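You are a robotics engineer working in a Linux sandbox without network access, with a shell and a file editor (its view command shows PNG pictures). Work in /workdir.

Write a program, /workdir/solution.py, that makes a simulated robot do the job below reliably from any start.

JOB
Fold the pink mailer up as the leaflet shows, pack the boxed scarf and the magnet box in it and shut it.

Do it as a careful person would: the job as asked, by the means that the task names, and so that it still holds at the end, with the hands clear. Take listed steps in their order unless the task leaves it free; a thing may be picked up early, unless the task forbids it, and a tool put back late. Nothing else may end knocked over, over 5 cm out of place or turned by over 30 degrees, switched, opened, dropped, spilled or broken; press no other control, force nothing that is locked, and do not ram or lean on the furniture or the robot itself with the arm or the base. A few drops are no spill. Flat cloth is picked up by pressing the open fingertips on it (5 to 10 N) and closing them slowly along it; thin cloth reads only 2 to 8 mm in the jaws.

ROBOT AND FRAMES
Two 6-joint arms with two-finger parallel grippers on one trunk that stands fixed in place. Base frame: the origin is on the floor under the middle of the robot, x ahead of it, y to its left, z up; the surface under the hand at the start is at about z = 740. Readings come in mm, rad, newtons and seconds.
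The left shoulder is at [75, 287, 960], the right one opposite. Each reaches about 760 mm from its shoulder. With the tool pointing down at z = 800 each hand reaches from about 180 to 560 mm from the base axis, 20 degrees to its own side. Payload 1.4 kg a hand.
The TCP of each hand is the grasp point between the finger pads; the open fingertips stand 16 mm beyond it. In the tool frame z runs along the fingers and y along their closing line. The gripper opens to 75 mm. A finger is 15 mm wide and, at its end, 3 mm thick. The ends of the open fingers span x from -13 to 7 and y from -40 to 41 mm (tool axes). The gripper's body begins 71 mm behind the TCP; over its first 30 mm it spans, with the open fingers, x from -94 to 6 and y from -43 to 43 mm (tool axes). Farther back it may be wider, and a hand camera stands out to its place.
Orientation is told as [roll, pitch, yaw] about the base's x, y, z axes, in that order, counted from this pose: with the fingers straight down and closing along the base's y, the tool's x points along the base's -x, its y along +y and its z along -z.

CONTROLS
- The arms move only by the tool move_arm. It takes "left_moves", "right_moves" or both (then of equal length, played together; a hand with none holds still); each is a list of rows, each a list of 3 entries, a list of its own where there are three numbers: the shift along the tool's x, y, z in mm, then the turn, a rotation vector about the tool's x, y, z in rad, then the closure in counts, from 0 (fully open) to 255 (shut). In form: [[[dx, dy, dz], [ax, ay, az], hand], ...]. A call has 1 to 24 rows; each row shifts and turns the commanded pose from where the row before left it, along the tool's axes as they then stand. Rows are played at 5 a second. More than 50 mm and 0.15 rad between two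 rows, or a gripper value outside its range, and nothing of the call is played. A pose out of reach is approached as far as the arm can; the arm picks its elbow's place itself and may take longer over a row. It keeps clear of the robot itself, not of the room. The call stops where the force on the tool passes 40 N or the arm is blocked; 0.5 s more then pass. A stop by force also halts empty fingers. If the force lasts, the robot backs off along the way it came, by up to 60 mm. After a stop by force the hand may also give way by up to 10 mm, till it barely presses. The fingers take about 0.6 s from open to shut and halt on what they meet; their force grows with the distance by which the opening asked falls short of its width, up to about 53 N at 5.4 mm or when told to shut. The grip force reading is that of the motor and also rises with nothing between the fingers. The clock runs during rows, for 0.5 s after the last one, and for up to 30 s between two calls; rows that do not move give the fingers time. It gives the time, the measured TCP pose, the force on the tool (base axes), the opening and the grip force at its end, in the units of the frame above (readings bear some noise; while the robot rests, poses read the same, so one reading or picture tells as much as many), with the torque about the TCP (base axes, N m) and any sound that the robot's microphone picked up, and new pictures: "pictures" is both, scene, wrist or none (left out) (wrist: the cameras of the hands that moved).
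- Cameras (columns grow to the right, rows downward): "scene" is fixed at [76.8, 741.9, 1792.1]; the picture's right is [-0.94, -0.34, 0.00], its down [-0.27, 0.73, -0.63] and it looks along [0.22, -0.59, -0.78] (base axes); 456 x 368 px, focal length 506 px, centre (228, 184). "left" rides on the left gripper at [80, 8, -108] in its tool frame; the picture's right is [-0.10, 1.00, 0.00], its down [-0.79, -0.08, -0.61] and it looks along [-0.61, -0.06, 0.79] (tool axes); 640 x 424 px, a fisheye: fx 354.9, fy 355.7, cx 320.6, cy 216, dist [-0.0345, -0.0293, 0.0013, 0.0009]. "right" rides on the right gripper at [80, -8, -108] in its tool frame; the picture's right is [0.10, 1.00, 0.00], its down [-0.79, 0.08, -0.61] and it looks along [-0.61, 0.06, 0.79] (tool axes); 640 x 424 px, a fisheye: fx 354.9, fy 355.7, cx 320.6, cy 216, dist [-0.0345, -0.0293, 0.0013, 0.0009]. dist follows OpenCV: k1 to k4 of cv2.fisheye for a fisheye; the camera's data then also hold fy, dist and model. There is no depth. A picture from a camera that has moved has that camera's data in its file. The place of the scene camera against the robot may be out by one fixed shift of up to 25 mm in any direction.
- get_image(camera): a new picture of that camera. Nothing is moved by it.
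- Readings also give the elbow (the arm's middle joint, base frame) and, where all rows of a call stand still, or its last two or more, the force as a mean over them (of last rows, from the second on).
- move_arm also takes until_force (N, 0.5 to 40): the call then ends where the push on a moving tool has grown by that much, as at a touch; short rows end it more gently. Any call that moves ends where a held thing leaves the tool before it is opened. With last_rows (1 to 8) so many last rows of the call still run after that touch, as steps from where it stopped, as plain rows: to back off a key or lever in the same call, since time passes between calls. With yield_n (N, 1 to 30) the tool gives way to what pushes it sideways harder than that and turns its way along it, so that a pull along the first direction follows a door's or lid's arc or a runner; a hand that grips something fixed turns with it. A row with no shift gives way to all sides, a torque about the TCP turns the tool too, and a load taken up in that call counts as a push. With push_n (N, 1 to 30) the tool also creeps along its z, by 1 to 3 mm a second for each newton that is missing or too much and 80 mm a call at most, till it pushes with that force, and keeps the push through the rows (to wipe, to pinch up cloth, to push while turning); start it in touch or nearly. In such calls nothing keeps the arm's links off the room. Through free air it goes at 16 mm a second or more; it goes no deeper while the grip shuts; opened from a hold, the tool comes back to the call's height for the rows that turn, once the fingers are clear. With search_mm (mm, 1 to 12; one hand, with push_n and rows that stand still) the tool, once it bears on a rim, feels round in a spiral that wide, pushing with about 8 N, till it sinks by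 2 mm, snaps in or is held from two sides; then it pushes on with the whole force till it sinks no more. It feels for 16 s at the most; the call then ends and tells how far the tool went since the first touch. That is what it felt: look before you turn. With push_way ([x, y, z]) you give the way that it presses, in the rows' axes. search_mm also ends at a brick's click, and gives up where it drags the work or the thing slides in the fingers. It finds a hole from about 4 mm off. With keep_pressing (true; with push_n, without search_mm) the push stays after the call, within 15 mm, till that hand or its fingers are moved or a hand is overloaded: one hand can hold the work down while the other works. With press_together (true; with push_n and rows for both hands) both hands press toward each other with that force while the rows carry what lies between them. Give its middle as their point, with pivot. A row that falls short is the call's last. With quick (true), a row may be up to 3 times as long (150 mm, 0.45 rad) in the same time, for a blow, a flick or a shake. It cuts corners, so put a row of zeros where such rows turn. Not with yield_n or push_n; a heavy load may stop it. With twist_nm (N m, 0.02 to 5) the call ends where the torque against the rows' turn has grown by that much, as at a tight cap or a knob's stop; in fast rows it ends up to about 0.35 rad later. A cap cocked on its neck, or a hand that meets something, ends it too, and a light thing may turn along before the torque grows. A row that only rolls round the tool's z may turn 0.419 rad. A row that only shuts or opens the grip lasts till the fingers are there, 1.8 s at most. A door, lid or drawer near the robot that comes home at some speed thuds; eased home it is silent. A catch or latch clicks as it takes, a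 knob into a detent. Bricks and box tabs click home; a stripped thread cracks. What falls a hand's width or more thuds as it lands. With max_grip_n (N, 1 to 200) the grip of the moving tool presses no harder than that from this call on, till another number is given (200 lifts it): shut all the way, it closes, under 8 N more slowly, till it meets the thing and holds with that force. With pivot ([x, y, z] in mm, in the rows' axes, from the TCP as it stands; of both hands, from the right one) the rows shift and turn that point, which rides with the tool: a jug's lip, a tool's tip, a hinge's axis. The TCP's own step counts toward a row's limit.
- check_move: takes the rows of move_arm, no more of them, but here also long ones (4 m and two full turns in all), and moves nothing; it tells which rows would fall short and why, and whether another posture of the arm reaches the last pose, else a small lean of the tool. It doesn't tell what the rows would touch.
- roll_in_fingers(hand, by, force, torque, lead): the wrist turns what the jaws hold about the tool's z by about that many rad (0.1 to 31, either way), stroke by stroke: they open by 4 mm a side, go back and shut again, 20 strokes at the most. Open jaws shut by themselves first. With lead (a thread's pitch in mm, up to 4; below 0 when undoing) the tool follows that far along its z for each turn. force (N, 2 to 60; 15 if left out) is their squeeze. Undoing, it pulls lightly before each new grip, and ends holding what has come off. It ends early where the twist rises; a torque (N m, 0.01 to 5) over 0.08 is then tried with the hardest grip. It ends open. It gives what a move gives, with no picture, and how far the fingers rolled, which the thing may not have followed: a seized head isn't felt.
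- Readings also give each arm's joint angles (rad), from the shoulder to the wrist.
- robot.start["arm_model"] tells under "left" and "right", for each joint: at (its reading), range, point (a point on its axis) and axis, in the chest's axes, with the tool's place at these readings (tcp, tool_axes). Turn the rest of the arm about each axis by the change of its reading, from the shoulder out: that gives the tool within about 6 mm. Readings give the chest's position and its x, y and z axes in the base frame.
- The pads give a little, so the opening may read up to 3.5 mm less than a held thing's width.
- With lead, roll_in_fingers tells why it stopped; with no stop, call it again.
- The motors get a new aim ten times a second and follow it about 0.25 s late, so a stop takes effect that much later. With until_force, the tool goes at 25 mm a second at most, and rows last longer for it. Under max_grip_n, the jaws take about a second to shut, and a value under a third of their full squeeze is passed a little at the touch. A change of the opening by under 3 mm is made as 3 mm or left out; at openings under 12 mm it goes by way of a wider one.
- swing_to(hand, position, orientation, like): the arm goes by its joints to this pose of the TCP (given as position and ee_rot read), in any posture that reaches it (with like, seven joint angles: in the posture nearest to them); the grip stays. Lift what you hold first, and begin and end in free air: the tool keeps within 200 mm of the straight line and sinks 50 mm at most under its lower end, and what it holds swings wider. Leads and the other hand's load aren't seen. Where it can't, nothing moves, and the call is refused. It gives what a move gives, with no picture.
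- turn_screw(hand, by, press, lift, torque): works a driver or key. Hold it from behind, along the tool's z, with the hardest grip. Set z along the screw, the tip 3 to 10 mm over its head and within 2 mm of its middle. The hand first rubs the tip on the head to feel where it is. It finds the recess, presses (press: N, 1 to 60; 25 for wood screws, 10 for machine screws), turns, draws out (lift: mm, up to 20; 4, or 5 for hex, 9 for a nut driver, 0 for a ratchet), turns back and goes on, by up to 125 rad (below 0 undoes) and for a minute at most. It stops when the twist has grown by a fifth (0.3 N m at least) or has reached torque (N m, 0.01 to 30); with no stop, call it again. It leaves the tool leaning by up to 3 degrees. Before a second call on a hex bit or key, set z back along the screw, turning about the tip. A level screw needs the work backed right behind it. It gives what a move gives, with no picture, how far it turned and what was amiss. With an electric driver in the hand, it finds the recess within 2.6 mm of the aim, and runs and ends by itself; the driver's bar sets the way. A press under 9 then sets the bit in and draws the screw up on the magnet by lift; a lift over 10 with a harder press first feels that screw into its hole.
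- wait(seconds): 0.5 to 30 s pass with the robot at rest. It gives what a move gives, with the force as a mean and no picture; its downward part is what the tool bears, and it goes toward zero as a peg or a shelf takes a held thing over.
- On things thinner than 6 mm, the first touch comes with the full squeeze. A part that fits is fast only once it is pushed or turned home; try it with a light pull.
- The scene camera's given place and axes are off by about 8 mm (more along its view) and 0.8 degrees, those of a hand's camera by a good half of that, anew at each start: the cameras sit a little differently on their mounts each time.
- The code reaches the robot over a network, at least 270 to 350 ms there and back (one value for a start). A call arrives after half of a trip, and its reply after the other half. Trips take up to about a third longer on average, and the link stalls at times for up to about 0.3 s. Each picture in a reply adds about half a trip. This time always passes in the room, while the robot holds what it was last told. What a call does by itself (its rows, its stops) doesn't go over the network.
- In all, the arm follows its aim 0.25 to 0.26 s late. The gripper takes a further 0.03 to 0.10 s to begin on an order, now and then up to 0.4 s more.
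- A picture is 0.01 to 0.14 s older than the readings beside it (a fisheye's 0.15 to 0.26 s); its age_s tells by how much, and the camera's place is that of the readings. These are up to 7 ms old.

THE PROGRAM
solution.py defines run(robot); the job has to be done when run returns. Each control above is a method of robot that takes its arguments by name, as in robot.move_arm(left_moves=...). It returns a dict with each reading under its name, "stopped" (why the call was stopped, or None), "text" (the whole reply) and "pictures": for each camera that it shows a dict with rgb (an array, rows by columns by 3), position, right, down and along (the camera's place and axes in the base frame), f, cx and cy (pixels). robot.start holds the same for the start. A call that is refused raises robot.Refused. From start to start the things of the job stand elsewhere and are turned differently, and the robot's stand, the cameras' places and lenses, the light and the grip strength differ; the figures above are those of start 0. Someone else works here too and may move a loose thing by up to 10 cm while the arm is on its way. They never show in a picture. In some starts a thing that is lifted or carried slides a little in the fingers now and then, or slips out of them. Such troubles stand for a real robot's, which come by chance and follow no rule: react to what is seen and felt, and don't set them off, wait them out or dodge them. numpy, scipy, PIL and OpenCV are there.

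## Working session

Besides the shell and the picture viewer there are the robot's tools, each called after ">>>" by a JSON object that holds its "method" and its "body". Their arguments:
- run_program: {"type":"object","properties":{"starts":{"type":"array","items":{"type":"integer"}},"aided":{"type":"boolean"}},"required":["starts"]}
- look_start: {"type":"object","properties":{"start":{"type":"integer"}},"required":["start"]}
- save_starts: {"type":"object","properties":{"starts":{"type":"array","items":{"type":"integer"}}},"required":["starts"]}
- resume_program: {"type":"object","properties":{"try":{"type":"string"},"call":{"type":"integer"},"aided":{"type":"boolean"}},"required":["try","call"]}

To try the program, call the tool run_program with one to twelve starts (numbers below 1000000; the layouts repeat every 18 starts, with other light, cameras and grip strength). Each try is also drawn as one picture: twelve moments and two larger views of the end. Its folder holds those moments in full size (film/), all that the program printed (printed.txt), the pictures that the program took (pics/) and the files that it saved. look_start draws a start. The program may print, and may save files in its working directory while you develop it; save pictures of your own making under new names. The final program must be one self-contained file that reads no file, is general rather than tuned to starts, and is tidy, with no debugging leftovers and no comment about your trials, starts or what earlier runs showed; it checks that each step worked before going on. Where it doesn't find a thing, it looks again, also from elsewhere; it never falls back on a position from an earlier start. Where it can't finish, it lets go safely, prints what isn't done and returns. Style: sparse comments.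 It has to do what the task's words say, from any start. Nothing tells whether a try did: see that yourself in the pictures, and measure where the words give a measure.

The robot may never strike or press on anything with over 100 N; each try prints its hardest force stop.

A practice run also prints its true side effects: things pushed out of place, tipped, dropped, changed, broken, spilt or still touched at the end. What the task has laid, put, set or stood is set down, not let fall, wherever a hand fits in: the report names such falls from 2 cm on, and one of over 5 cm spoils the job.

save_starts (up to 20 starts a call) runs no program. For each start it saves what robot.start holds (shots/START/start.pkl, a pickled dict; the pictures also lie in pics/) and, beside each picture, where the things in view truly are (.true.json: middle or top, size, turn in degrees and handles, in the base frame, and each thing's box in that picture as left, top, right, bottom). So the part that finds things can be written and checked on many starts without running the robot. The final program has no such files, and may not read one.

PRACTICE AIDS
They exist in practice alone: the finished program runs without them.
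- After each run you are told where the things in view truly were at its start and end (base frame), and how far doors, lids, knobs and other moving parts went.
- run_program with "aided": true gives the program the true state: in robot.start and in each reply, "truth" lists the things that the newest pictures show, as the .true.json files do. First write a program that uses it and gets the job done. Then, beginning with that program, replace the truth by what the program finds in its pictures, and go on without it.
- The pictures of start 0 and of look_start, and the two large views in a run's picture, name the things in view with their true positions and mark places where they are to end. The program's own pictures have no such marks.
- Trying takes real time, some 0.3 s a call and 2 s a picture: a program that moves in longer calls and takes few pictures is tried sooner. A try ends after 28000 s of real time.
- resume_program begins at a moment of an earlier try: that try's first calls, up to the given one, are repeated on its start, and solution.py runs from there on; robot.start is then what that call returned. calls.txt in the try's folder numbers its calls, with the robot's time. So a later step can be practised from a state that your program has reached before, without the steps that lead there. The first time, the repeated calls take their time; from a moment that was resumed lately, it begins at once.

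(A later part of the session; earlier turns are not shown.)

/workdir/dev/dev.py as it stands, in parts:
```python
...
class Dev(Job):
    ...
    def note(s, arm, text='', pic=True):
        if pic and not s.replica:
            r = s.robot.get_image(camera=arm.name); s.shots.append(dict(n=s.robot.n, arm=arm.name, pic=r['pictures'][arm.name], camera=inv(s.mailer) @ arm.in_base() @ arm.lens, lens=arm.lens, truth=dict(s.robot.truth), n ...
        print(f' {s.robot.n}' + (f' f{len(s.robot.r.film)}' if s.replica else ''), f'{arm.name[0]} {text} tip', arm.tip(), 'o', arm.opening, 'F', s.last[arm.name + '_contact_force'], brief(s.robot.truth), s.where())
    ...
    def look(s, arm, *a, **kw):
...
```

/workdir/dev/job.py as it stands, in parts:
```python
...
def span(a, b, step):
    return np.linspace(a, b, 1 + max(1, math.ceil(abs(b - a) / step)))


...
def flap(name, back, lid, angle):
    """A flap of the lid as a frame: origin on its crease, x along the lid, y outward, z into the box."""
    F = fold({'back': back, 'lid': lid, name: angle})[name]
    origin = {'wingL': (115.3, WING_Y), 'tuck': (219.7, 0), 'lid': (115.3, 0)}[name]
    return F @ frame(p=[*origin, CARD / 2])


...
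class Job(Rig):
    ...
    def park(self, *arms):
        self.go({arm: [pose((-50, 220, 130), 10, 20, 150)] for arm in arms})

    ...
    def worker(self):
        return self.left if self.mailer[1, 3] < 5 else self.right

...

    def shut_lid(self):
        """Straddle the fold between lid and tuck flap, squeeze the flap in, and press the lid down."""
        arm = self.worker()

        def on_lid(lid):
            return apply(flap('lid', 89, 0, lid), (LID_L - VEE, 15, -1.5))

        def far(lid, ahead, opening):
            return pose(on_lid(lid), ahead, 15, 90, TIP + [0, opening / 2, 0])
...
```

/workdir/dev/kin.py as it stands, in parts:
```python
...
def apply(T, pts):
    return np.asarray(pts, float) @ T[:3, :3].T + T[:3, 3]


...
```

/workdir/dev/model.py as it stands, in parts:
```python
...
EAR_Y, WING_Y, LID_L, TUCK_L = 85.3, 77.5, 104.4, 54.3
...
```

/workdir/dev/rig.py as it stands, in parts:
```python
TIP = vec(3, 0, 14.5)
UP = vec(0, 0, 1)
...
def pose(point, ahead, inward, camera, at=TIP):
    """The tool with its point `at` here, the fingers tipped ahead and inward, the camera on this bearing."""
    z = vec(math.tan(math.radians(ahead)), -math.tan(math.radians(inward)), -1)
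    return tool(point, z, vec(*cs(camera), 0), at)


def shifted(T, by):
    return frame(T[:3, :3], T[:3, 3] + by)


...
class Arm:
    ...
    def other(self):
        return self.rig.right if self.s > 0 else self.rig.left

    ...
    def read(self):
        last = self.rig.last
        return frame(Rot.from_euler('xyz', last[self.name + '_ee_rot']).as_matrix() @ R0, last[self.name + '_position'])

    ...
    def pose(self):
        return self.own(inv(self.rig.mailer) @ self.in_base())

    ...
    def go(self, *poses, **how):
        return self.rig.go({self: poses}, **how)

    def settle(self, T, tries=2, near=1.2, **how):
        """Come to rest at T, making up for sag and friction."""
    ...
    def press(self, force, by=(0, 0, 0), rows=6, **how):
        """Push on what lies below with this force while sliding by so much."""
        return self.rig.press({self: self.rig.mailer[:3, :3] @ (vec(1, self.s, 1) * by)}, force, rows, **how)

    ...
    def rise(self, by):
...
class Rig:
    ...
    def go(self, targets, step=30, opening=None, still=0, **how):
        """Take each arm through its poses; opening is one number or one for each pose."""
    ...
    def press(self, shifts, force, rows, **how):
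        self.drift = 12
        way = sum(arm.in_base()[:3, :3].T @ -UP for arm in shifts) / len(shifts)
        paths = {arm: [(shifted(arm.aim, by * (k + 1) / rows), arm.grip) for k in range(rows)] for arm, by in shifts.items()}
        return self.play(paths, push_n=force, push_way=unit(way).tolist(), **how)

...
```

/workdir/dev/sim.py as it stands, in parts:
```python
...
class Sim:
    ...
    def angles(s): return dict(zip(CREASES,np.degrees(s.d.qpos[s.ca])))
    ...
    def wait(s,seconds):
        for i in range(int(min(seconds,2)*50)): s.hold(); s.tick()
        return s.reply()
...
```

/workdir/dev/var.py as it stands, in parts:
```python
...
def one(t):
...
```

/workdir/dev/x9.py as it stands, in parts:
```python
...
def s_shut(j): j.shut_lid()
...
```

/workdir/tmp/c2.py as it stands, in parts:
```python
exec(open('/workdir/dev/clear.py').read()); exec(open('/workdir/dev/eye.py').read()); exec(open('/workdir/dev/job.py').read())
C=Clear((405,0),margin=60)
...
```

```bash
cd /workdir && cat dev/cam.py && cat dev/eye.py
```

```text
class View:
    """A picture with its lens and its place as the robot reads it."""

    def __init__(self, pic):
        self.rgb = np.asarray(pic['rgb'])
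        self.f = vec(pic['f'], pic.get('fy', pic['f']))
        self.c = vec(pic['cx'], pic['cy'])
        self.dist = pic.get('dist') if pic.get('model') == 'fisheye' else None
        u, _, vt = np.linalg.svd(np.c_[pic['right'], pic['down'], pic['along']])
        self.pose = frame(u @ vt, pic['position'])

    def bend(self, t):
        k, u = self.dist, t * t
        return t * (1 + u * (k[0] + u * (k[1] + u * (k[2] + u * k[3]))))

    def project(self, p):
        if self.dist is None:
            return p[..., :2] / np.maximum(p[..., 2:], 1) * self.f + self.c
        r = np.hypot(p[..., 0], p[..., 1]) + 1e-9
        t = np.minimum(np.arctan2(r, p[..., 2]), 1.45)
        return p[..., :2] * (self.bend(t) / r)[..., None] * self.f + self.c

    def rays(self, px):
        m = (np.asarray(px, float) - self.c) / self.f
        if self.dist is None:
            d = np.concatenate([m, np.ones_like(m[..., :1])], -1)
            return d / np.linalg.norm(d, axis=-1, keepdims=True)
        r = np.hypot(m[..., 0], m[..., 1]) + 1e-9
        grid = np.linspace(0, 1.45, 600)
        t = np.interp(r, self.bend(grid), grid)
        return np.concatenate([m * (np.sin(t) / r)[..., None], np.cos(t)[..., None]], -1)


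NAMES = list(PANELS)
SLOTS = [vec((17.6 * a, 79.3 * b, 1), (38.9 * a, 79.3 * b, 1), (38.9 * a, 83.5 * b, 1), (17.6 * a, 83.5 * b, 1))
         for a in (1, -1) for b in (1, -1)]


def rim_samples(pitch=4.5):
    """Rows of panel, x, y, outward normal, and the panel across a crease (-1 at a cut edge, -2 at a slot)."""
    rows = []
    loops = [(name, vec(*PANELS[name][3]), 1) for name in NAMES] + [('floor', slot, -1) for slot in SLOTS]
    for name, loop, sense in loops:
        ends = np.roll(loop, -1, 0)
        turn = sense * np.sign((loop[:, 0] * ends[:, 1] - loop[:, 1] * ends[:, 0]).sum())
        near = [n for n in NAMES if name == PANELS[n][0] or n == PANELS[name][0]]
        for a, b in zip(loop, ends):
            d = b[:2] - a[:2]
            out, count = unit([d[1], -d[0]]) * turn, max(1, round(np.linalg.norm(d) / pitch))
            for k in range(count):
                p = a[:2] + d * (k + .5) / count
                across = [NAMES.index(n) for n in near if not a[2] and
                          cv2.pointPolygonTest(np.float32(PANELS[n][3])[:, :2].copy(), tuple(p + out), False) > 0]
                rows.append([NAMES.index(name), *p, *out, across[0] if across else -1 if sense > 0 else -2])
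    return np.array(rows)


def half_planes():
    out = np.tile(vec(0, 0, -1), (len(NAMES), 12, 1))
    for k, name in enumerate(NAMES):
        hull = cv2.convexHull(np.float32(PANELS[name][3])[:, :2].copy())[:, 0].astype(float)
        for i, (a, b) in enumerate(zip(hull, np.roll(hull, -1, 0))):
            n = unit([b[1] - a[1], a[0] - b[0]])
            out[k, i] = *n, -n @ a
    return out


def lineage(name):
    return [] if name == 'floor' else [name] + lineage(PANELS[name][0])


RIM, BOUNDS = rim_samples(), half_planes()
OWNER, ACROSS = RIM[:, 0].astype(int), RIM[:, 5].astype(int)
MOVES = np.array([[c in lineage(n) for c in CREASES] for n in NAMES])


def crossings(eye, points, F):
    """For each panel, how far beyond each point (mm) the sight line meets it; nan where it misses."""
    e = np.einsum('kji,kj->ki', F[:, :3, :3], eye - F[:, :3, 3]) - [0, 0, CARD / 2]
    far = np.linalg.norm(points - eye, axis=1)
    d = ((points - eye) / far[:, None]) @ F[:, :3, :3]
    t = -e[:, None, 2] / (d[..., 2] + 1e-9)
    at = e[:, None, :2] + d[..., :2] * t[..., None]
    inside = (at @ BOUNDS[:, :, :2].transpose(0, 2, 1) + BOUNDS[:, None, :, 2]).max(-1) < 0
    return np.where(inside & (t > 0), t - far, np.nan)


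def strip(img, at, normal, steps):
    P = (at[:, None] + normal[:, None] * steps[:, None]).astype('float32')
    return cv2.remap(img, P[..., 0], P[..., 1], cv2.INTER_LINEAR)


class Sight:
    """Fits the camera's place and the crease angles to the mailer's edges in one picture."""

    def __init__(self, view):
        self.view = view
        rgb = cv2.GaussianBlur(view.rgb.astype('float32'), (0, 0), .7)
        dark = cv2.morphologyEx((view.rgb.max(-1) < 80).astype('uint8'), cv2.MORPH_OPEN, np.ones((7, 7)))
        dark = cv2.dilate(dark, np.ones((7, 7)))
        dark[:3], dark[-3:], dark[:, :3], dark[:, -3:] = 1, 1, 1, 1
        self.layers = np.dstack([rgb[..., 0] - rgb[..., 1], rgb[..., 1], 1 - dark]).astype('float32')

    def outline(self, camera, angles):
        """The rim samples that should show as edges, their places and what lies behind them."""
        F = np.array(list(fold(dict(zip(CREASES, angles))).values()))
        eye, R = camera[:3, 3], F[OWNER, :3, :3]
        height = np.einsum('ki,ki->k', F[:, :3, 2], eye - F[:, :3, 3]) - CARD / 2
        local = np.c_[RIM[:, 1:3], CARD * (height[OWNER] > 0)]
        P = np.einsum('nij,nj->ni', R, local) + F[OWNER, :3, 3]
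        out = np.einsum('nij,nj->ni', R[:, :, :2], RIM[:, 3:5])
        along = np.cross(out, R[:, :, 2])
        ray = P - eye
        far = np.linalg.norm(ray, axis=1)
        side = np.cross(along, ray)
        side *= (np.sign((side * out).sum(1)) / np.linalg.norm(side, axis=1))[:, None]
        keep = (ACROSS < 0) | (height[OWNER] * height[ACROSS] < 0)
        keep &= (abs(height[OWNER]) > .1 * far) & (ray @ camera[:3, 2] > .3 * far)
        i = np.flatnonzero(keep)
        inner = crossings(eye, P[i] - .8 * out[i], F)
        inner[OWNER[i], np.arange(len(i))] = np.nan
        i = i[~(inner < 1).any(0)]
        beyond = crossings(eye, P[i] + 2.5 * side[i], F)
        clear = ~(beyond < -3).any(0)
        bare = np.isnan(beyond).all(0) | (ACROSS[i] == -2)
        faced = (ACROSS[i] == -1) & ((ray[i] * out[i]).sum(1) < -.35 * far[i])
        i, bare, faced = i[clear], bare[clear], faced[clear]
        return i, local[i], along[i], side[i], bare | faced

    def place(self, camera, angles, i, local):
        F = np.array(list(fold(dict(zip(CREASES, angles))).values()))
        P = np.einsum('nij,nj->ni', F[OWNER[i], :3, :3], local) + F[OWNER[i], :3, 3]
        return F, P, self.view.project(apply(inv(camera), P))

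    def match(self, camera, angles, reach):
        i, local, along, side, pink = self.outline(camera, angles)
        _, P, at = self.place(camera, angles, i, local)
        t, s = (self.view.project(apply(inv(camera), P + d)) - at for d in (along, side))
        n = np.c_[-t[:, 1], t[:, 0]] / (np.linalg.norm(t, axis=1)[:, None] + 1e-9)
        n *= np.sign((n * s).sum(1))[:, None]
        steps = np.arange(-reach - 1, reach + 1.01, .5)
        g = strip(self.layers, at, n, steps)
        drop = g[:, :-4] - g[:, 4:]
        edge = np.where(pink[:, None], drop[..., 0] / 14, np.hypot(drop[..., 0], drop[..., 1]) / 9)
        edge *= (g[:, 2:-2, 2] > .9) & (g[:, :-4, 0] > 12)
        k = np.clip((np.sqrt(np.maximum(edge, 0)) * (1 - .4 * (steps[2:-2] / reach) ** 2)).argmax(1), 1, edge.shape[1] - 2)
        lo, mid, hi = (edge[np.arange(len(i)), k + d] for d in (-1, 0, 1))
        off = steps[2:-2][k] + .5 * np.clip((hi - lo) / (2 * (2 * mid - hi - lo) + 1e-6), -.5, .5)
        shown = g[:, len(steps) // 2, 2] > .9
        return i, local, n, at + n * off[:, None], off, (mid > 1) * np.where(pink, 1, .5), shown * np.where(pink, 1, .5)

    def fit(self, camera, angles, loose, spread, reaches):
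        """loose: how far the fingertip may be out (mm); spread: the same for each angle (degrees)."""
        first, guess = camera, angles
        sigma = np.r_[[loose * .004] * 3, [loose] * 3, spread]
        for reach in reaches:
            i, local, n, found, _, weight, _ = self.match(camera, angles, reach)
            for _ in range(3):
                F, P, at = self.place(camera, angles, i, local)
                r = ((at - found) * n).sum(1)
                grad = np.stack([((self.view.project(apply(inv(camera), P + d)) - at) * n).sum(1)
                                 for d in np.eye(3) * .1], 1) * 10
                axes = np.array([F[k + 1, :3, :3] @ [*PANELS[c][2], 0] for k, c in enumerate(CREASES)])
                hinges = np.array([apply(F[k + 1], [*PANELS[c][1], CARD / 2]) for k, c in enumerate(CREASES)])
                bend = np.cross(P, grad) @ axes.T - grad @ np.cross(axes, hinges).T
                J = np.c_[-np.cross(P - camera[:3, 3], grad), -grad, np.radians(bend) * MOVES[OWNER[i]]]
                w = weight / (1 + (r / (reach / 5)) ** 2) / (reach / 2) ** 2
                error = np.r_[rv(camera[:3, :3] @ first[:3, :3].T), camera[:3, 3] - first[:3, 3], angles - guess]
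                H = J.T @ (J * w[:, None]) + np.diag(sigma ** -2)
                x = np.linalg.solve(H, -J.T @ (r * w) - error / sigma ** 2)
                camera, angles = frame(rm(x[:3]) @ camera[:3, :3], camera[:3, 3] + x[3:6]), angles + x[6:]
        i, _, _, _, off, weight, shown = self.match(camera, angles, 3)
        hits = weight * (abs(off) < 1.3)
        return dict(camera=camera, angles=angles, doubt=np.sqrt(np.diag(np.linalg.inv(H)))[6:],
                    hits=np.bincount(OWNER[i], hits, len(NAMES)), shown=np.bincount(OWNER[i], shown, len(NAMES)))


def nominal_lens(s):
    along = unit([-.6088, -.0596 * s, .7911])
    right = unit([-.0975 * s, .9952, 0])
    right = unit(right - along * (right @ along))
    return frame(np.c_[right, np.cross(along, right), along], [80, 7.8 * s + 1, -107.5])


def finger_outline(opening):
    corners = vec((9.1, 21.6, -58), (9.1, 21.4, -52), (9.1, 6, -15.2), (9.1, 1.44, 10.75), (9.1, -.9, 10.75),
                  (-2.9, -.9, 10.75), (-32.8, .15, -25))
    rows = []
    for s in (1, -1):
        V = (corners + [0, opening / 2, 0]) * [1, s, 1]
        for a, b, n in zip(V, V[1:], (3, 14, 10, 1, 4, 14) if opening > 30 else (3, 14, 10, 1)):
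            rows += [np.r_[a + (b - a) * (k + 1) / (n + 1), unit(b - a) * s] for k in range(n)]
    return np.array(rows)


def find_lens(s, shots):
    """The camera's place on the gripper, from the fingers' outline in (picture, opening) pairs."""
    base = nominal_lens(s)

    def lens(x):
        return frame(rm(x[:3] * .002) @ base[:3, :3], base[:3, 3] + x[3:])

    def shown(view, rows, x):
        at = view.project(apply(inv(lens(x)), rows[:, :3]))
        t = view.project(apply(inv(lens(x)), rows[:, :3] + rows[:, 3:])) - at
        n = np.c_[-t[:, 1], t[:, 0]] / np.linalg.norm(t, axis=1)[:, None]
        return at + n * .55, n

    def misfit(x, matches):
        return np.concatenate([((shown(view, rows, x)[0] - found) * n).sum(1) * good
                               for view, rows, found, n, good in matches] + [x * .25])

    x = np.zeros(6)
    for reach in (26, 14, 8, 5, 3):
        matches, steps = [], np.arange(-reach, reach + .01, .25)
        for view, opening in shots:
            rows = finger_outline(opening)
            at, n = shown(view, rows, x)
            g = strip(cv2.GaussianBlur(view.rgb.astype('float32'), (0, 0), .7), at, n, steps)
            rise = g[:, 6:] - g[:, :-6]
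            edge = np.linalg.norm(rise, axis=-1) * (rise.sum(-1) > 0)
            matches.append((view, rows, at + n * steps[3:-3][edge.argmax(1)][:, None], n, edge.max(1) > 20))
        x = least_squares(misfit, x, loss='soft_l1', f_scale=reach / 8, args=(matches,)).x
    return lens(x)


def gripper_mask(view, lens, opening):
    """1 where the hand's own fingers and body fill its camera's picture."""
    finger = vec((9.5, -1, 13), (9.5, 2, 13), (-4, -1, 13), (-4, 2, 13), (9.5, -1, -20), (9.5, 7, -20), (-38, -1, -20),
                 (-38, 7, -20), (9.5, -1, -58), (9.5, 22, -52), (-97, -1, -50), (-97, 22, -50))
    body = vec(*[(x, y, z) for x in (-95, 8) for y in (-47, 47) for z in (-62, -85)])
    mask = np.zeros(view.rgb.shape[:2], 'uint8')
    for V in [body] + [(half + [0, opening / 2, 0]) * [1, s, 1] for s in (1, -1) for half in (finger[:8], finger[4:])]:
        at = view.project(apply(inv(lens), (V[:, None] + V).reshape(-1, 3) / 2))
        cv2.fillConvexPoly(mask, cv2.convexHull(at.round().astype('int32')), 1)
    return cv2.dilate(mask, np.ones((5, 5)))


def is_pink(rgb):
    r, g, b = np.moveaxis(np.asarray(rgb, 'float32'), -1, 0)
    return (r - g > np.minimum(.12 * g + 3, 11 + (255 - r) / 2)) & (r > 70) & (b > .86 * g) & (r > b)


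def spot(view, camera, hidden, size, around, reach):
    """The place of a box's top face within reach of a point at its height, and how well its four edges show."""
    layers = np.dstack([cv2.GaussianBlur(view.rgb.astype('float32'), (0, 0), .8), 1 - hidden]).astype('float32')
    to_camera, pitch = inv(camera), 2.0

    def sample(P):
        at = view.project(apply(to_camera, P)).astype('float32')
        return cv2.remap(layers, at[..., 0], at[..., 1], cv2.INTER_LINEAR)

    def step(inside, outside):
        rise = ((inside - outside)[..., :3] / (inside[..., :3] + 30)).max(-1)
        known = np.minimum(inside[..., 3], outside[..., 3]) > .9
        return np.float32(known * (np.clip(rise / .08, 0, 1) - is_pink(inside[..., :3]) - .5))

    half = [round(s / 2 / pitch) for s in size[:2]]
    n = int(reach / pitch) + half[0]
    grid, best = np.mgrid[-n:n + 1, -n:n + 1, :1][..., 0].transpose(1, 2, 0) * pitch, (-9,)
    for yaw in range(0, 180, 6):
        P = grid @ rz(yaw).T + around
        plan, sides = sample(P), []
        for axis in (0, 1):
            window = (2 * half[1] - 2, 1) if axis == 0 else (1, 2 * half[0] - 2)
            for s in (1, -1):
                edge = step(np.roll(plan, 2 * s, axis), np.roll(plan, -2 * s, axis))
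                sides.append(np.roll(cv2.blur(edge, window), -s * half[axis], axis))
        score = cv2.blur(np.mean(sides, 0) + np.min(sides, 0), (3, 3)) - 9 * (np.linalg.norm(grid, axis=-1) > reach)
        k = np.unravel_index(score.argmax(), score.shape)
        best = max(best, (score[k], yaw, *P[k]))
    t = np.linspace(-.9, .9, 14)
    rim = np.array([np.r_[a * size[0] / 2, b * size[1] / 2, 0, normal] for s in (1, -1) for u in t
                    for a, b, normal in ((s, u, (s, 0, 0)), (u, s, (0, s, 0)))])

    def place(x):
        return frame(rz(x[0]), x[1:])

    def profile(x, steps):
        return sample(apply(place(x), rim[:, None, :3] + rim[:, None, 3:] * steps[:, None]))

    def misfit(x, found, weight):
        d = (found - camera[:3, 3]) @ place(x)[:3, :3]
        eye = apply(inv(place(x)), camera[:3, 3])
        off = ((eye - d * eye[2] / d[:, 2:] - rim[:, :3]) * rim[:, 3:]).sum(1)
        return np.r_[off * weight, (x[3] - around[2]) / 4]

    x = vec(*best[1:])
    for width in (7, 4, 3):
        steps = np.arange(-width - 1, width + 1.1, .5)
        g = profile(x, steps)
        rise = ((g[:, :-4] - g[:, 4:])[..., :3] / (g[:, :-4, :3] + 30)).max(-1)
        rise *= np.minimum(g[:, :-4, 3], g[:, 4:, 3]) > .9
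        found = apply(place(x), rim[:, :3] + rim[:, 3:] * steps[2:-2][rise.argmax(1), None])
        x = least_squares(misfit, x, loss='cauchy', f_scale=width / 4, args=(found, rise.max(1) > .03)).x
    sides = step(*profile(x, vec(-2.5, 2.5)).transpose(1, 0, 2)).reshape(2, -1, 2).mean(1)
    return place(x), sides.mean() + sides.min()


def silhouette(angles):
    """Points round each panel of the mailer at these crease angles."""
    F = fold(angles)
    loops = [np.array(PANELS[n][3])[:, :2] for n in NAMES]
    loops = [np.c_[np.stack([a, (a + np.roll(a, -1, 0)) / 2], 1).reshape(-1, 2), np.full(2 * len(a), CARD / 2)] for a in loops]
    return np.vstack([apply(F[n], a) for n, a in zip(NAMES, loops)]), np.cumsum([len(a) for a in loops])[:-1]


class Shade:
    """Compares the mailer's silhouette with the pink in a picture, taken from this place in the mailer's frame."""

    def __init__(self, view, camera, hidden=0):
        self.view, self.camera, self.shrink = view, camera, 2 if view.dist is None else 4
        pink, dark = is_pink(view.rgb), view.rgb.max(-1) < 75
        vote = np.float32((1 - hidden) * np.where(pink, 1, np.where(dark, 0, -1)))
        self.vote = cv2.resize(vote, None, fx=1 / self.shrink, fy=1 / self.shrink, interpolation=cv2.INTER_AREA)
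        self.total = float(self.vote.clip(0).sum()) + 200

    def share(self, move, shape):
        at = (self.view.project(apply(inv(self.camera) @ move, shape[0])) + .5) / self.shrink - .5
        mask = np.zeros(self.vote.shape, 'uint8')
        for loop in np.split((at.clip(-999, 999) * 8).astype('int32'), shape[1]):
            cv2.fillPoly(mask, [loop], 1, shift=3)
        return float(self.vote[mask > 0].sum()) / self.total


def seek(shades, angles, reach, turns):
    """The move of the mailer on the table that suits these pictures best, and the share of their pink it explains."""
    shape = silhouette(angles)

    def move(x):
        return frame(rz(x[2]), [x[0], x[1], 0])

    def score(x):
        return np.mean([shade.share(move(x), shape) for shade in shades])

    def climb(x):
        for size in (12, 12, 12, 6, 6, 6, 3, 3, 3, 1.5, 1.5):
            x = max(x + size * np.r_[np.zeros((1, 3)), np.diag([1, 1, .4]), -np.diag([1, 1, .4])], key=score)
        return x

    shifts = np.linspace(-reach, reach, 1 + 2 * round(reach / 30))
    coarse = sorted((vec(x, y, turn) for x in shifts for y in shifts for turn in turns), key=score)
    x = max(map(climb, coarse[-4:]), key=score)
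    return move(x), score(x)
```

```bash
cd /workdir && cat dev/dev.py dev/x9.py mk.sh dev/var.py dev/flt.sh dev/film.py dev/rep.py dev/off.py
```

```text
# ---- development only: truth, logs, resume, replica
import pickle, sys, glob, traceback, os
np.set_printoptions(precision=1, suppress=True, linewidth=170)
TN = {'front wall': 'front', 'back wall': 'back', 'lid': 'lid', 'tuck flap': 'tuck'}
for _a, _b in (('left', 'L'), ('right', 'R')):
    TN.update({_a + ' ' + k: v + _b for k, v in (('front ear', 'fear'), ('back ear', 'bear'), ('outer wall', 'outer'), ('wall top', 'top'), ('inner wall', 'inner'), ('lid wing', 'wing'))})
IDS = {(385, 270): 0, (508, 365): 1, (441, 331): 2, (455, 356): 3, (388, 288): 4, (502, 302): 5, (438, 378): 6, (431, 229): 7, (367, 272): 8, (460, 415): 9, (496, 217): 10, (449, 257): 11, (518, 343): 12, (505, 341): 13, (527, 293): 14, (498, 335): 15, (524, 275): 16, (457, 341): 17}
def start_id(robot):
    for t in robot.start.get('truth', []):
        if t['name'] == 'boxed scarf': return IDS.get((int(t['centre'][0]), int(t['centre'][1])))
def brief(a): return ' '.join(f'{k}{v:.0f}' for k, v in a.items() if abs(v) > 1.5)
def overlay(view, camera, angles, k=2):
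    im = cv2.resize(view.rgb[..., ::-1], None, fx=k, fy=k, interpolation=cv2.INTER_CUBIC); S = Sight(view)
    i, local, _, _, pink = S.outline(camera, angles); at = S.place(camera, angles, i, local)[2]
    for p, c in zip((at + .5) * k - .5, pink): cv2.circle(im, (int(p[0] * 16), int(p[1] * 16)), 20, (255, 0, 0) if c else (0, 120, 255), -1, cv2.LINE_AA, 4)
    return im
class Tap:
    def __init__(s, robot): s.r = robot; s.start = robot.start; s.n = 0; s.Refused = robot.Refused; s.truth = {}; s.things = {}; s.eat(robot.start)
    def eat(s, r):
        if 'sim' in r: s.truth = dict(r['sim']['ang']); s.sim = r['sim']
        for t in r.get('truth', []):
            if 'now' in t: s.truth[TN[t['name'][12:]]] = t['now']
            else: s.things[t['name']] = t
    def __getattr__(s, name):
        f = getattr(s.r, name)
        if not callable(f): return f
        def call(**kw):
            r = f(**kw); s.n += 1; s.eat(r)
            for l in r['text'].split('\n'):
                if l and not l.startswith(('clock', 'left_', 'right_', 'chest', 'left joints', 'right joints', 'stops so far')) and name != 'get_image': print('   !', s.n, l[:200])
            return r
        return call
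class Dev(Job):
    AIDED = True
    def __init__(s, robot):
        s.replica = 'sim' in robot.start
        super().__init__(Tap(robot)); s.shots = []; s.states = []; s.id = start_id(robot); s.done = None; s.rng = np.random.default_rng(1)
        if not s.replica and robot.start['clock'] > 0:
            for f in sorted(glob.glob('/workdir/runs/*/states.pkl'))[::-1]:
                hit = [z for z in pickle.load(open(f, 'rb')) if abs(z['clock'] - robot.start['clock']) < .11 and np.allclose(z['pos'], robot.start['left_position'] + robot.start['right_position'], atol=.6)]
                if hit: s.restore(hit[-1]); print('resumed', f, s.done); break
            else: raise SystemExit('no state')
    def state(s, name):
        return dict(done=name, n=s.robot.n, id=s.id, truth=dict(s.robot.truth), things=s.robot.things, clock=s.last['clock'], pos=s.last['left_position'] + s.last['right_position'],
                    rig=pickle.dumps({k: v for k, v in s.__dict__.items() if k in s.KEEP}), arms=pickle.dumps([{k: v for k, v in a.__dict__.items() if k != 'rig'} for a in s.arms]))
    KEEP = ('bias', 'drift', 'mailer', 'angles', 'heard', 'home', 'items')
    def restore(s, z):
        s.__dict__.update(pickle.loads(z['rig'])); s.done, s.robot.n, s.id = z['done'], z['n'], z['id']; s.robot.truth = {**z['truth'], **s.robot.truth}; s.robot.things = {**z['things'], **s.robot.things}
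        for a, d in zip(s.arms, pickle.loads(z['arms'])): a.__dict__.update(d)
    def mark(s, name):
        s.last = s.robot.wait(seconds=.5); z = s.state(name); print(f'=== {name} call {s.robot.n} t {s.last["clock"]:.0f}', brief(s.robot.truth))
        if s.replica:
            z['sim'] = s.robot.r.dump(); print('   hits', ' '.join(f'{k}={v[0]:.0f}@{v[1]}' for k, v in s.robot.r.hits.items())); s.robot.r.hits.clear(); z['frame'] = len(s.robot.r.film or []); print('   frame', z['frame'])
        s.states.append(z)
    def save(s):
        if not s.replica: pickle.dump(s.states, open('states.pkl', 'wb')); pickle.dump(s.shots, open('shots.pkl', 'wb'))
    def true_mailer(s):
        if s.replica: M = s.robot.sim['M']; return frame(rz(math.degrees(math.atan2(M[1, 0], M[0, 0]))), [*M[:2, 3], 740])
        t = s.robot.things['pink mailer']; return frame(rz(t['yaw'] + 90), [*t['centre'][:2], 740])
    def where(s):
        if s.replica: M = s.robot.sim['M']; return f'M {M[:2,3].round()} {math.degrees(math.atan2(M[1,0],M[0,0])):.0f} tilt {math.degrees(math.acos(min(1,M[2,2]))):.0f}'
        t = s.robot.things.get('pink mailer'); return f"M {t['centre'][:2]} {t['yaw']+90:.0f} tilt {t['tilt']}" if t else ''
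    def note(s, arm, text='', pic=True):
        if pic and not s.replica:
            r = s.robot.get_image(camera=arm.name); s.shots.append(dict(n=s.robot.n, arm=arm.name, pic=r['pictures'][arm.name], camera=inv(s.mailer) @ arm.in_base() @ arm.lens, lens=arm.lens, truth=dict(s.robot.truth), note=text, things=dict(s.robot.things)))
        print(f' {s.robot.n}' + (f' f{len(s.robot.r.film)}' if s.replica else ''), f'{arm.name[0]} {text} tip', arm.tip(), 'o', arm.opening, 'F', s.last[arm.name + '_contact_force'], brief(s.robot.truth), s.where())
    def true_item(s, name):
        if s.replica: M = s.robot.sim['items'][name]; return frame(rz(math.degrees(math.atan2(M[1, 0], M[0, 0]))), M[:3, 3]), math.degrees(math.acos(min(1, M[2, 2])))
        t = s.robot.things[name]; return frame(rz(t['yaw']), t['centre']), t['tilt']
    def find(s, arm, name, around, reach):
        if s.replica:
            s.last = s.robot.wait(seconds=.5); sim = s.robot.sim; V = arm.in_base() @ inv(sim['hand'][arm.name]) @ sim['items'][name]
            U = frame(rz(math.degrees(math.atan2(V[1, 0], V[0, 0]))), V[:3, 3] + UP * ITEMS[name][2] / 2)
            if np.linalg.norm(U[:2, 3] - around[:2]) > reach: U = None
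        else:
            pic = s.robot.get_image(camera=arm.name)['pictures'][arm.name]; view = View(pic); camera = arm.in_base() @ arm.lens
            U, q = spot(view, camera, gripper_mask(view, arm.lens, arm.opening), ITEMS[name], around, reach)
            s.shots.append(dict(n=s.robot.n, arm=arm.name, pic=pic, base=camera, lens=arm.lens, opening=arm.opening, item=name, around=around, reach=reach, U=U, q=q, things=dict(s.robot.things), truth=dict(s.robot.truth), camera=inv(s.mailer) @ camera))
            print(f'    q {q:.2f}', end='')
            if q < .42: U = None
        T, tilt = s.true_item(name); yaw = lambda U: round(math.degrees(math.atan2(U[1, 0], U[0, 0])) % 180)
        print(f' {s.robot.n} {arm.name[0]} find {name}', *(() if U is None else (U[:3, 3], yaw(U))), 'true', T[:3, 3], yaw(T), 'tilt', round(tilt), 'in box', apply(inv(s.true_mailer()), T[:3, 3]))
        return U
    def survey(s):
        if s.replica:
            s.mailer = s.true_mailer(); s.go({a: [pose((-30, 110, 110), 10, 15, 180)] for a in s.arms}, still=1)
            for a in s.arms: s.look(a)
        else: super().survey()
    def calibrate(s):
        print('survey', s.mailer[:2, 3], round(math.degrees(math.asin(s.mailer[1, 0]))), s.where()); super().calibrate()
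    def look(s, arm, *a, **kw):
        before = arm.tip()
        if s.replica:
            s.last = s.robot.wait(seconds=.5); sim = s.robot.sim; s.angles.update(sim['ang'])
            U = inv(s.true_mailer()) @ sim['hand'][arm.name] @ frame(rm(s.rng.normal(size=3) * .003), s.rng.normal(size=3) * .5); s.fuse(arm, U); r = None
        else:
            pic = s.robot.get_image(camera=arm.name)['pictures'][arm.name]
            if s.AIDED: s.mailer = s.true_mailer() @ getattr(s, 'bias', np.eye(4))
            z = dict(n=s.robot.n, arm=arm.name, pic=pic, camera=inv(s.mailer) @ arm.in_base() @ arm.lens, lens=arm.lens, truth=dict(s.robot.truth), prior=dict(s.angles), args=(a, kw), things=dict(s.robot.things), opening=arm.opening, by=[f.name for f in traceback.extract_stack()[-4:-1]], mailer=s.mailer)
            s.shots.append(z)
            if s.AIDED:
                s.angles.update(s.robot.truth); A = vec(*s.angles.values()); loose = 5 if arm.seen else 15
                r = Sight(View(pic)).fit(z['camera'], A, loose, np.full(16, .5), (30, 20, 12, 8, 5, 3, 3) if arm.seen else (50, 40, 30, 20, 12, 8, 5, 3, 3))
                if r['hits'].sum() > 25: s.fuse(arm, r['camera'] @ inv(arm.lens)); s.bias = inv(s.true_mailer()) @ s.mailer
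            else: r = s.see(arm, View(pic), *a, **kw)
            z['fit'] = r
        print(f' {s.robot.n} {arm.name[0]} look', f"{r['hits'].sum():.0f}/{r['shown'].sum():.0f}" if r else '', 'tip', arm.tip(), 'moved', arm.tip() - before, brief(s.robot.truth), s.where())
        return r
def harness(robot, body, cls=Dev):
    keep = sys.stdout; sys.stdout = open('out.txt', 'w', buffering=1); job = None
    try: job = cls(robot); body(job)
    except BaseException: traceback.print_exc(file=sys.stdout, limit=-4); print(traceback.format_exc()[-300:], file=keep)
    finally:
        if job: job.save()
        sys.stdout.close(); sys.stdout = keep

def s_survey(j): j.survey(); j.square(True)
def s_back(j): j.back_wall()
def s_square(j): j.park(*j.arms); j.square()
def s_front(j): j.front_wall()
def s_fover(j):
    j.front_over()
    if j.replica: preset(j, 83, front=88); preset(j, 84, back=74); j.look(j.worker())
def s_ears1(j):
    w = j.worker(); j.park(w); j.unhold(w.other); j.hold_floor(w.other); j.sweep_ear(w, -1); j.sweep_ear(w, 1); j.park(w)
def s_ears2(j):
    w = j.worker().other; j.unhold(w); j.hold_floor(w.other); j.sweep_ear(w, -1); j.sweep_ear(w, 1); j.park(w)
def s_nudge(j):
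    w = j.worker().other; [j.nudge(w, e) for e, n in ((-1, 'front'), (1, 'back')) if j.angles[n] < 83]; j.park(w)
def s_side1(j): j.roll_side(j.worker().other)
def s_side2(j): w = j.worker(); j.unhold(w); j.roll_side(w)
def s_seat(j): w = j.worker(); j.lean_lid(w); j.leave_wall(w.other); j.look(w.other); j.park(*j.arms)
def s_pack(j): j.pack('boxed scarf', CARD); j.pack('magnet box', CARD + 18)
def s_centre(j): j.centre()
def s_wings(j): j.fold_wings()
def s_tuck(j): j.fold_tuck()
def s_lower(j): j.lower_lid()
def s_shut(j): j.shut_lid()
STEPS = [s_survey, s_back, s_square, s_front, s_fover, s_ears1, s_ears2, s_nudge, s_side1, s_side2, s_seat, s_pack, s_centre, s_wings, s_tuck, s_lower, s_shut]
def body(j, until=None):
    names = [f.__name__ for f in STEPS]
    for f in STEPS[names.index(j.done) + 1 if j.done else 0:]:
        f(j); j.mark(f.__name__)
        if f.__name__ == until: break
def run(robot): harness(robot, body)
cd /workdir/dev; cat kin.py cam.py model.py eye.py rig.py job.py dev.py $1.py > ../solution.py
# python dev/var.py script from until tags [override ...]: replica runs, two at a time; the last override's states are kept with SAVE=1
import sys,io,contextlib,os,re
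os.environ['OMP_NUM_THREADS']=os.environ['OPENBLAS_NUM_THREADS']='1'
exec(open('/workdir/dev/rep.py').read()); use(sys.argv[1])
CASES=dict(a=dict(at=(381,-130),mu=(.8,.45),mp=1.3,seed=0),b=dict(at=(481,20),mu=(.8,.45),mp=1.3,seed=1),c=dict(at=(331,-80),mu=(1.1,.45),mp=1.0,seed=2),d=dict(at=(381,70),mu=(.9,.35),mp=1.15,seed=3),
  e=dict(at=(431,-30),mu=(1.,.55),mp=1.4,seed=4),f=dict(at=(431,20),mu=(.8,.4),mp=1.1,seed=5),g=dict(at=(481,-80),mu=(1.,.45),mp=1.2,seed=6),h=dict(at=(431,-130),mu=(.9,.5),mp=1.2,seed=7))
frm,until,tags=sys.argv[2:5]; overs=sys.argv[5:] or ['']
def one(t):
    tag,over=t; buf=io.StringIO()
    with contextlib.redirect_stdout(buf):
        exec(over,globals()); np.set_printoptions(precision=1, suppress=True, linewidth=170)
        j=fresh(**CASES[tag]) if frm=='-' else resumed(pickle.load(open(f'/workdir/tmp/st_{tag}_{frm}.pkl','rb')))
        if 'PRE' in globals(): PRE(j)
        try: body(j,until)
        except Trouble as e: print('=== TROUBLE',e,[f.name for f in traceback.extract_tb(e.__traceback__)][3:],brief(j.robot.truth)); print('   hits',' '.join(f'{k}={v[0]:.0f}@{v[1]}' for k, v in j.robot.r.hits.items()))
        except Exception: print('=== '+traceback.format_exc(limit=-3))
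    if over==overs[-1]:
        if os.environ.get('SAVE','1')=='1':
            for z in j.states: pickle.dump(z,open(f'/workdir/tmp/st_{tag}_{z["done"]}.pkl','wb'))
        pickle.dump((j.robot.r.dump(),j.robot.r.film),open(f'/workdir/tmp/film_{tag}.pkl','wb'))
    open(f'/workdir/tmp/{tag}.txt','w').write(buf.getvalue())
    keep=os.environ.get('SHOW','===|hits|!')
    return '\n'.join(tag+' '+l[:int(os.environ.get('W',230))] for l in buf.getvalue().split('\n') if re.search(keep,l) and l.strip()!='hits')
import multiprocessing as mp
with mp.get_context('fork').Pool(2,maxtasksperchild=1) as P:
    jobs=[(t,o) for o in overs for t in tags]
    for (t,o),r in zip(jobs,P.imap(one,jobs,1)):
        if t==tags[0] and o: print('##',o[:150])
        print(r,flush=True)
sed 's/wing[LR]-[0-9]*//; s/[fb]ear[LR][7-9][0-9] //g; s/[lr]_f0:floor=[0-9@]* //g; s/[lr]_f0:\(table\|[fb]ear.\|inner.\|outer.\)=[0-9@]* *//g; s/[^ ]*=[0-4]@[0-9]* *//g; s/ tilt 0//; s/outer\(.\)90 top.90 inner.90/LATCH\1/g' | grep -v -e '! [0-9]* heard' -e 'ears1 call' -e survey -e 'hits *$' -e 's_front'
# python dev/film.py tag frames views [span] [at]
import sys
exec(open('/workdir/dev/sim.py').read())
b,film=pickle.load(open(f'/workdir/tmp/film_{sys.argv[1]}.pkl','rb')); s=Sim.load(b); s.film=film
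fr=[min(i,len(film)-1) for i in eval(sys.argv[2])]
s.sheet(fr,eval(sys.argv[3]),span=float(sys.argv[4]) if len(sys.argv)>4 else 420,at=eval(sys.argv[5]) if len(sys.argv)>5 else (0,0,70),size=280,cols=5)
# exec this to run the program's parts in the replica
exec(open('/workdir/dev/sim.py').read())
_N=NAMES
for _f in ('eye','rig','job','dev'): exec(compile(open(f'/workdir/dev/{_f}.py').read(),_f,'exec'))
def use(f): exec(compile(open(f'/workdir/dev/{f}.py').read(),f,'exec'),globals())
def fresh(**kw):
    s=Sim(**kw); return Dev(s)
def resumed(z):
    j=Dev(Sim.load(z['sim'])); j.restore(z); return j
def preset(j,rest=None,**a):
    s=j.robot.r
    for n,v in a.items():
        k=CREASES.index(n); s.d.qpos[s.ca[k]]=math.radians(v); s.z['rest'][k]=u=v if rest is None else rest; s.z['mx'][k]=10+.8*abs(u)
    s.wait(.5)
# offline: load the program's parts without the replica
for _f in ('kin','cam','model','eye','rig','job','dev'): exec(compile(open(f'/workdir/dev/{_f}.py').read(),_f,'exec'))
def shots(run): return pickle.load(open(f'/workdir/runs/{run}/shots.pkl','rb'))
def grid(ims,cols,out='/workdir/tmp/a.png'):
    ims=list(ims)
    while len(ims)%cols and len(ims)>cols: ims.append(ims[0]*0)
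    cv2.imwrite(out,np.vstack([np.hstack(ims[i:i+cols]) for i in range(0,len(ims),cols)]))
def label(im,t): im=np.ascontiguousarray(im); cv2.putText(im,str(t),(4,16),0,.55,(0,255,255),2); return im
```

```bash
cd /workdir && python - <<'E'
s=open('dev/job.py').read()
i=s.index('    def shut_lid(self):')
s=s[:i]+'''    def hold_ridge(self, arm):
        def at(z):
            return pose((0, 85, z), 20, 28, 180)
        arm.go(shifted(at(100), (-10, 60, 0)), shifted(at(76), (0, 8, 0)), opening=0, still=2)
        self.look(arm)
        arm.settle(at(69), 2)
        arm.press(5, rows=4)
        arm.press(RIDGE, rows=5, keep_pressing=True)
        self.note(arm, 'ridge')

    def tuck_in(self):
        """Push the tuck flap in with the near finger and bring the lid down with the far one."""
        arm = self.worker()
        self.hold_ridge(arm.other)

        def near(point, opening=75, ahead=AHEAD):
            return pose(point, ahead, 18, 90, TIP - [0, opening / 2, 0])

        def on_tuck(lid, tuck):
            return apply(flap('tuck', 89, lid, tuck), (REACH, 35, -1.5))
        lid = self.angles['lid'] + self.angles['back'] - 89
        P = on_tuck(lid, self.angles['tuck'])
        arm.go(near(P + (0, 90, 50)), near(P + UP * 25), opening=75, still=2)
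        self.look(arm)
        lid, first = self.angles['lid'] + self.angles['back'] - 89, self.angles['tuck']
        arm.settle(near(on_tuck(lid, first) + UP * 6), 1)
        arm.go(*[near(on_tuck(a, first)) for a in span(lid, LOW, 4)], step=8)
        self.note(arm, 'landed')
        arm.go(*[near(on_tuck(LOW, t) + (OVER * (t - first) / (SQUEEZE - first), 0, 0)) for t in span(first, SQUEEZE, 8)], step=8, still=2)
        self.note(arm, 'pushed')
        P = on_tuck(LOW, SQUEEZE) + (OVER, 0, 0)
        arm.go(*[near(P - UP * DOWN * t, 75 - (75 - VEE) * min(1, 2 * t)) for t in span(0, 1, .12)], opening=[75 - (75 - VEE) * min(1, 2 * t) for t in span(0, 1, .12)], step=8, still=2)
        self.note(arm, 'lowered')
        arm.go(near(P + (-35, 0, 6 - DOWN)), near(P + (-35, 0, 50)), opening=75, step=10)
        arm.go(near(P + (-45, 40, 70)), still=1)
        self.look(arm)
        arm.other.rise(15)
        arm.other.go(pose((-10, 140, 110), 20, 28, 180))
        self.park(arm.other)

    def shut_lid(self):
        arm = self.worker()

        def at(z):
            return pose((-36, 12, z), 10, 10, 180)
        top = apply(flap('lid', 89, 0, self.angles['lid'] + self.angles['back'] - 89), (LID_L, 0, 0))[2]
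        arm.go(at(top + 25), opening=40, still=2)
        self.look(arm)
        arm.go(at(66), step=6)
        arm.press(10, rows=8)
        self.note(arm, 'pressed')
        self.robot.wait(seconds=10)
        arm.rise(20)
        arm.go(shifted(at(120), (-20, 20, 0)), still=1)
        self.look(arm)
        self.park(arm)


VEE, SQUEEZE, TUCK_FOLD, RIDGE, AHEAD, REACH, LOW, OVER, DOWN = 50, 115, 104, 15, 0, 38, 53, 8, 22
'''
open('dev/job.py','w').write(s)
s=open('dev/x9.py').read()
s=s.replace("def s_shut(j)","def s_in(j): j.tuck_in()\ndef s_shut(j)").replace("s_lower, s_shut]","s_lower, s_in, s_shut]")
open('dev/x9.py','w').write(s)
E
time SHOW='===|hits|!|ridge|landed|pushed|lowered|pressed' python dev/var.py x9 s_lower s_shut abcd | sh dev/flt.sh
```

```text
a  338 f21 r ridge tip [ 1.7 81.7 66. ] o 0 F [-3.0, -5.7, 22.2] front86 back91 lid40 tuck48 LATCHL wingL89 LATCHR wingR89 M [410.  -1.] -1
a  342 f46 l landed tip [-25.6  34.1 120.4] o 75.0 F [10.7, -5.6, 3.9] front86 back91 lid49 tuck57 LATCHL wingL89 LATCHR wingR89 M [410.  -1.] -1
a  343 f58 l pushed tip [-0.7 36.2 89.6] o 75.1 F [-13.5, 5.7, 2.7] front85 back91 lid53 tuck112 LATCHL wingL89 LATCHR wingR89 M [413.   0.] -1
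a  344 f70 l lowered tip [ 6.8 35.3 86.6] o 51.9 F [-0.3, 0.9, 29.7] front85 back83 lid63 tuck128 LATCHL wingL89 LATCHR wingR89 M [414.   0.] -2
a === s_in call 352 t 568 front81 back89 lid70 tuck93 LATCHL wingL89 LATCHR wingR89
a    hits r_f0:topR=28@63 l_f0:tuck=17@69 l_f0:lid=33@69
a  356 f129 l pressed tip [-38.4  12.9  62.6] o 40.0 F [0.5, -0.3, 10.7] front81 back91 lid92 tuck87 LATCHL wingL89 LATCHR wingR89 M [416.  -1.] -2
a === s_shut call 362 t 584 front81 back91 lid92 tuck87 LATCHL wingL89 LATCHR wingR89
a    hits l_f0:lid=14@129
b  370 f21 r ridge tip [ 2.2 81.9 66.2] o 0 F [-3.1, -5.6, 21.2] front87 back91 lid41 tuck50 LATCHL wingL89 LATCHR wingR89 M [412.   2.] 1
b  374 f43 l landed tip [-25.9  34.3 119.3] o 75.0 F [10.6, -5.5, 3.8] front87 back91 lid49 tuck60 LATCHL wingL89 LATCHR wingR89 M [412.   2.] 1
b  375 f55 l pushed tip [-0.3 36.1 90.1] o 75.1 F [-13.3, 5.6, 2.6] front87 back91 lid51 tuck113 LATCHL wingL89 LATCHR wingR89 M [414.   3.] 0
b  376 f67 l lowered tip [ 7.8 35.4 86.6] o 51.7 F [-1.3, 1.9, 28.5] front87 back83 lid62 tuck129 LATCHL wingL89 LATCHR wingR89 M [415.   3.] -0
b === s_in call 384 t 601 front81 back90 lid68 tuck94 LATCHL wingL89 LATCHR wingR89
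b    hits r_f0:topR=21@67 l_f0:tuck=15@66 l_f0:lid=31@67
b  388 f128 l pressed tip [-38.3  12.3  62.7] o 40.0 F [1.7, -2.2, 11.3] front81 back91 lid92 tuck87 LATCHL wingL89 LATCHR wingR89 M [417.   2.] -0
b === s_shut call 394 t 616 front81 back91 lid92 tuck87 LATCHL wingL89 LATCHR wingR89
b    hits l_f0:lid=14@128
c  330 f21 r ridge tip [ 2.3 81.1 66.1] o 0 F [-3.1, -5.8, 22.1] front87 back91 lid46 tuck51 LATCHL wingL89 LATCHR wingR89 M [412.   1.] -1
c  334 f42 l landed tip [-25.4  34.9 119.4] o 75.0 F [9.6, -5.8, 3.4] front87 back91 lid50 tuck58 LATCHL wingL89 LATCHR wingR89 M [412.   2.] -1
c  335 f54 l pushed tip [ 1.5 36.4 90. ] o 75.1 F [-12.9, 5.8, 1.6] front87 back91 lid52 tuck117 LATCHL wingL89 LATCHR wingR89 M [413.   2.] -1
c  336 f66 l lowered tip [ 4.6 35.8 86.7] o 51.9 F [0.7, -0.2, 29.3] front87 back83 lid63 tuck128 LATCHL wingL89 LATCHR wingR89 M [414.   2.] -1
c === s_in call 344 t 551 front81 back88 lid74 tuck92 LATCHL wingL89 LATCHR wingR89
c    hits r_f0:topR=23@68 l_f0:tuck=21@59 l_f0:lid=33@66
c  348 f125 l pressed tip [-37.9  12.6  62.5] o 40.0 F [2.0, -1.3, 11.0] front81 back88 lid95 tuck84 LATCHL wingL89 LATCHR wingR89 M [416.   1.] -2
c === s_shut call 354 t 567 front81 back88 lid95 tuck84 LATCHL wingL89 LATCHR wingR89
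c    hits l_f0:lid=13@124
d  338 f21 r ridge tip [ 4.5 79.1 66.1] o 0 F [-2.0, -4.1, 21.8] front85 back91 lid37 tuck49 LATCHL wingL89 LATCHR wingR89 M [417.  -1.] 1
d  343 f47 l landed tip [-25.8  35.4 119.1] o 75.0 F [10.4, -5.9, 3.5] front85 back91 lid50 tuck58 LATCHL wingL89 LATCHR wingR89 M [418.  -0.] 1
d  344 f59 l pushed tip [ 0.2 38.9 88.9] o 75.1 F [-13.2, 6.8, 1.8] front85 back90 lid55 tuck104 LATCHL wingL89 LATCHR wingR89 M [424.   1.] -2
d  345 f71 l lowered tip [ 9.6 37.6 86.2] o 51.9 F [1.2, 1.0, 28.2] front85 back83 lid64 tuck127 LATCHL wingL89 LATCHR wingR89 M [425.   1.] -2
d === s_in call 353 t 567 front81 back91 lid74 tuck96 LATCHL wingL89 LATCHR wingR89
d    hits r_f0:topR=22@73 l_f0:tuck=30@64 l_f0:lid=34@70
d  357 f128 l pressed tip [-37.2  14.   63.1] o 40.0 F [2.8, -0.1, 10.8] front81 back91 lid92 tuck87 LATCHL wingL89 LATCHR wingR89 M [423.  -5.] -3
d === s_shut call 363 t 582 front81 back91 lid92 tuck87 LATCHL wingL89 LATCHR wingR89
d    hits l_f0:lid=14@128
real	0m30.216s
user	0m55.891s
sys	0m0.186s
```

```bash
cd /workdir && python dev/film.py a "[40,46,50,54,58,61,64,70,76,129]" "[(-90,0)]" 220 "(25,0,100)"
```

```text
(no output)
```

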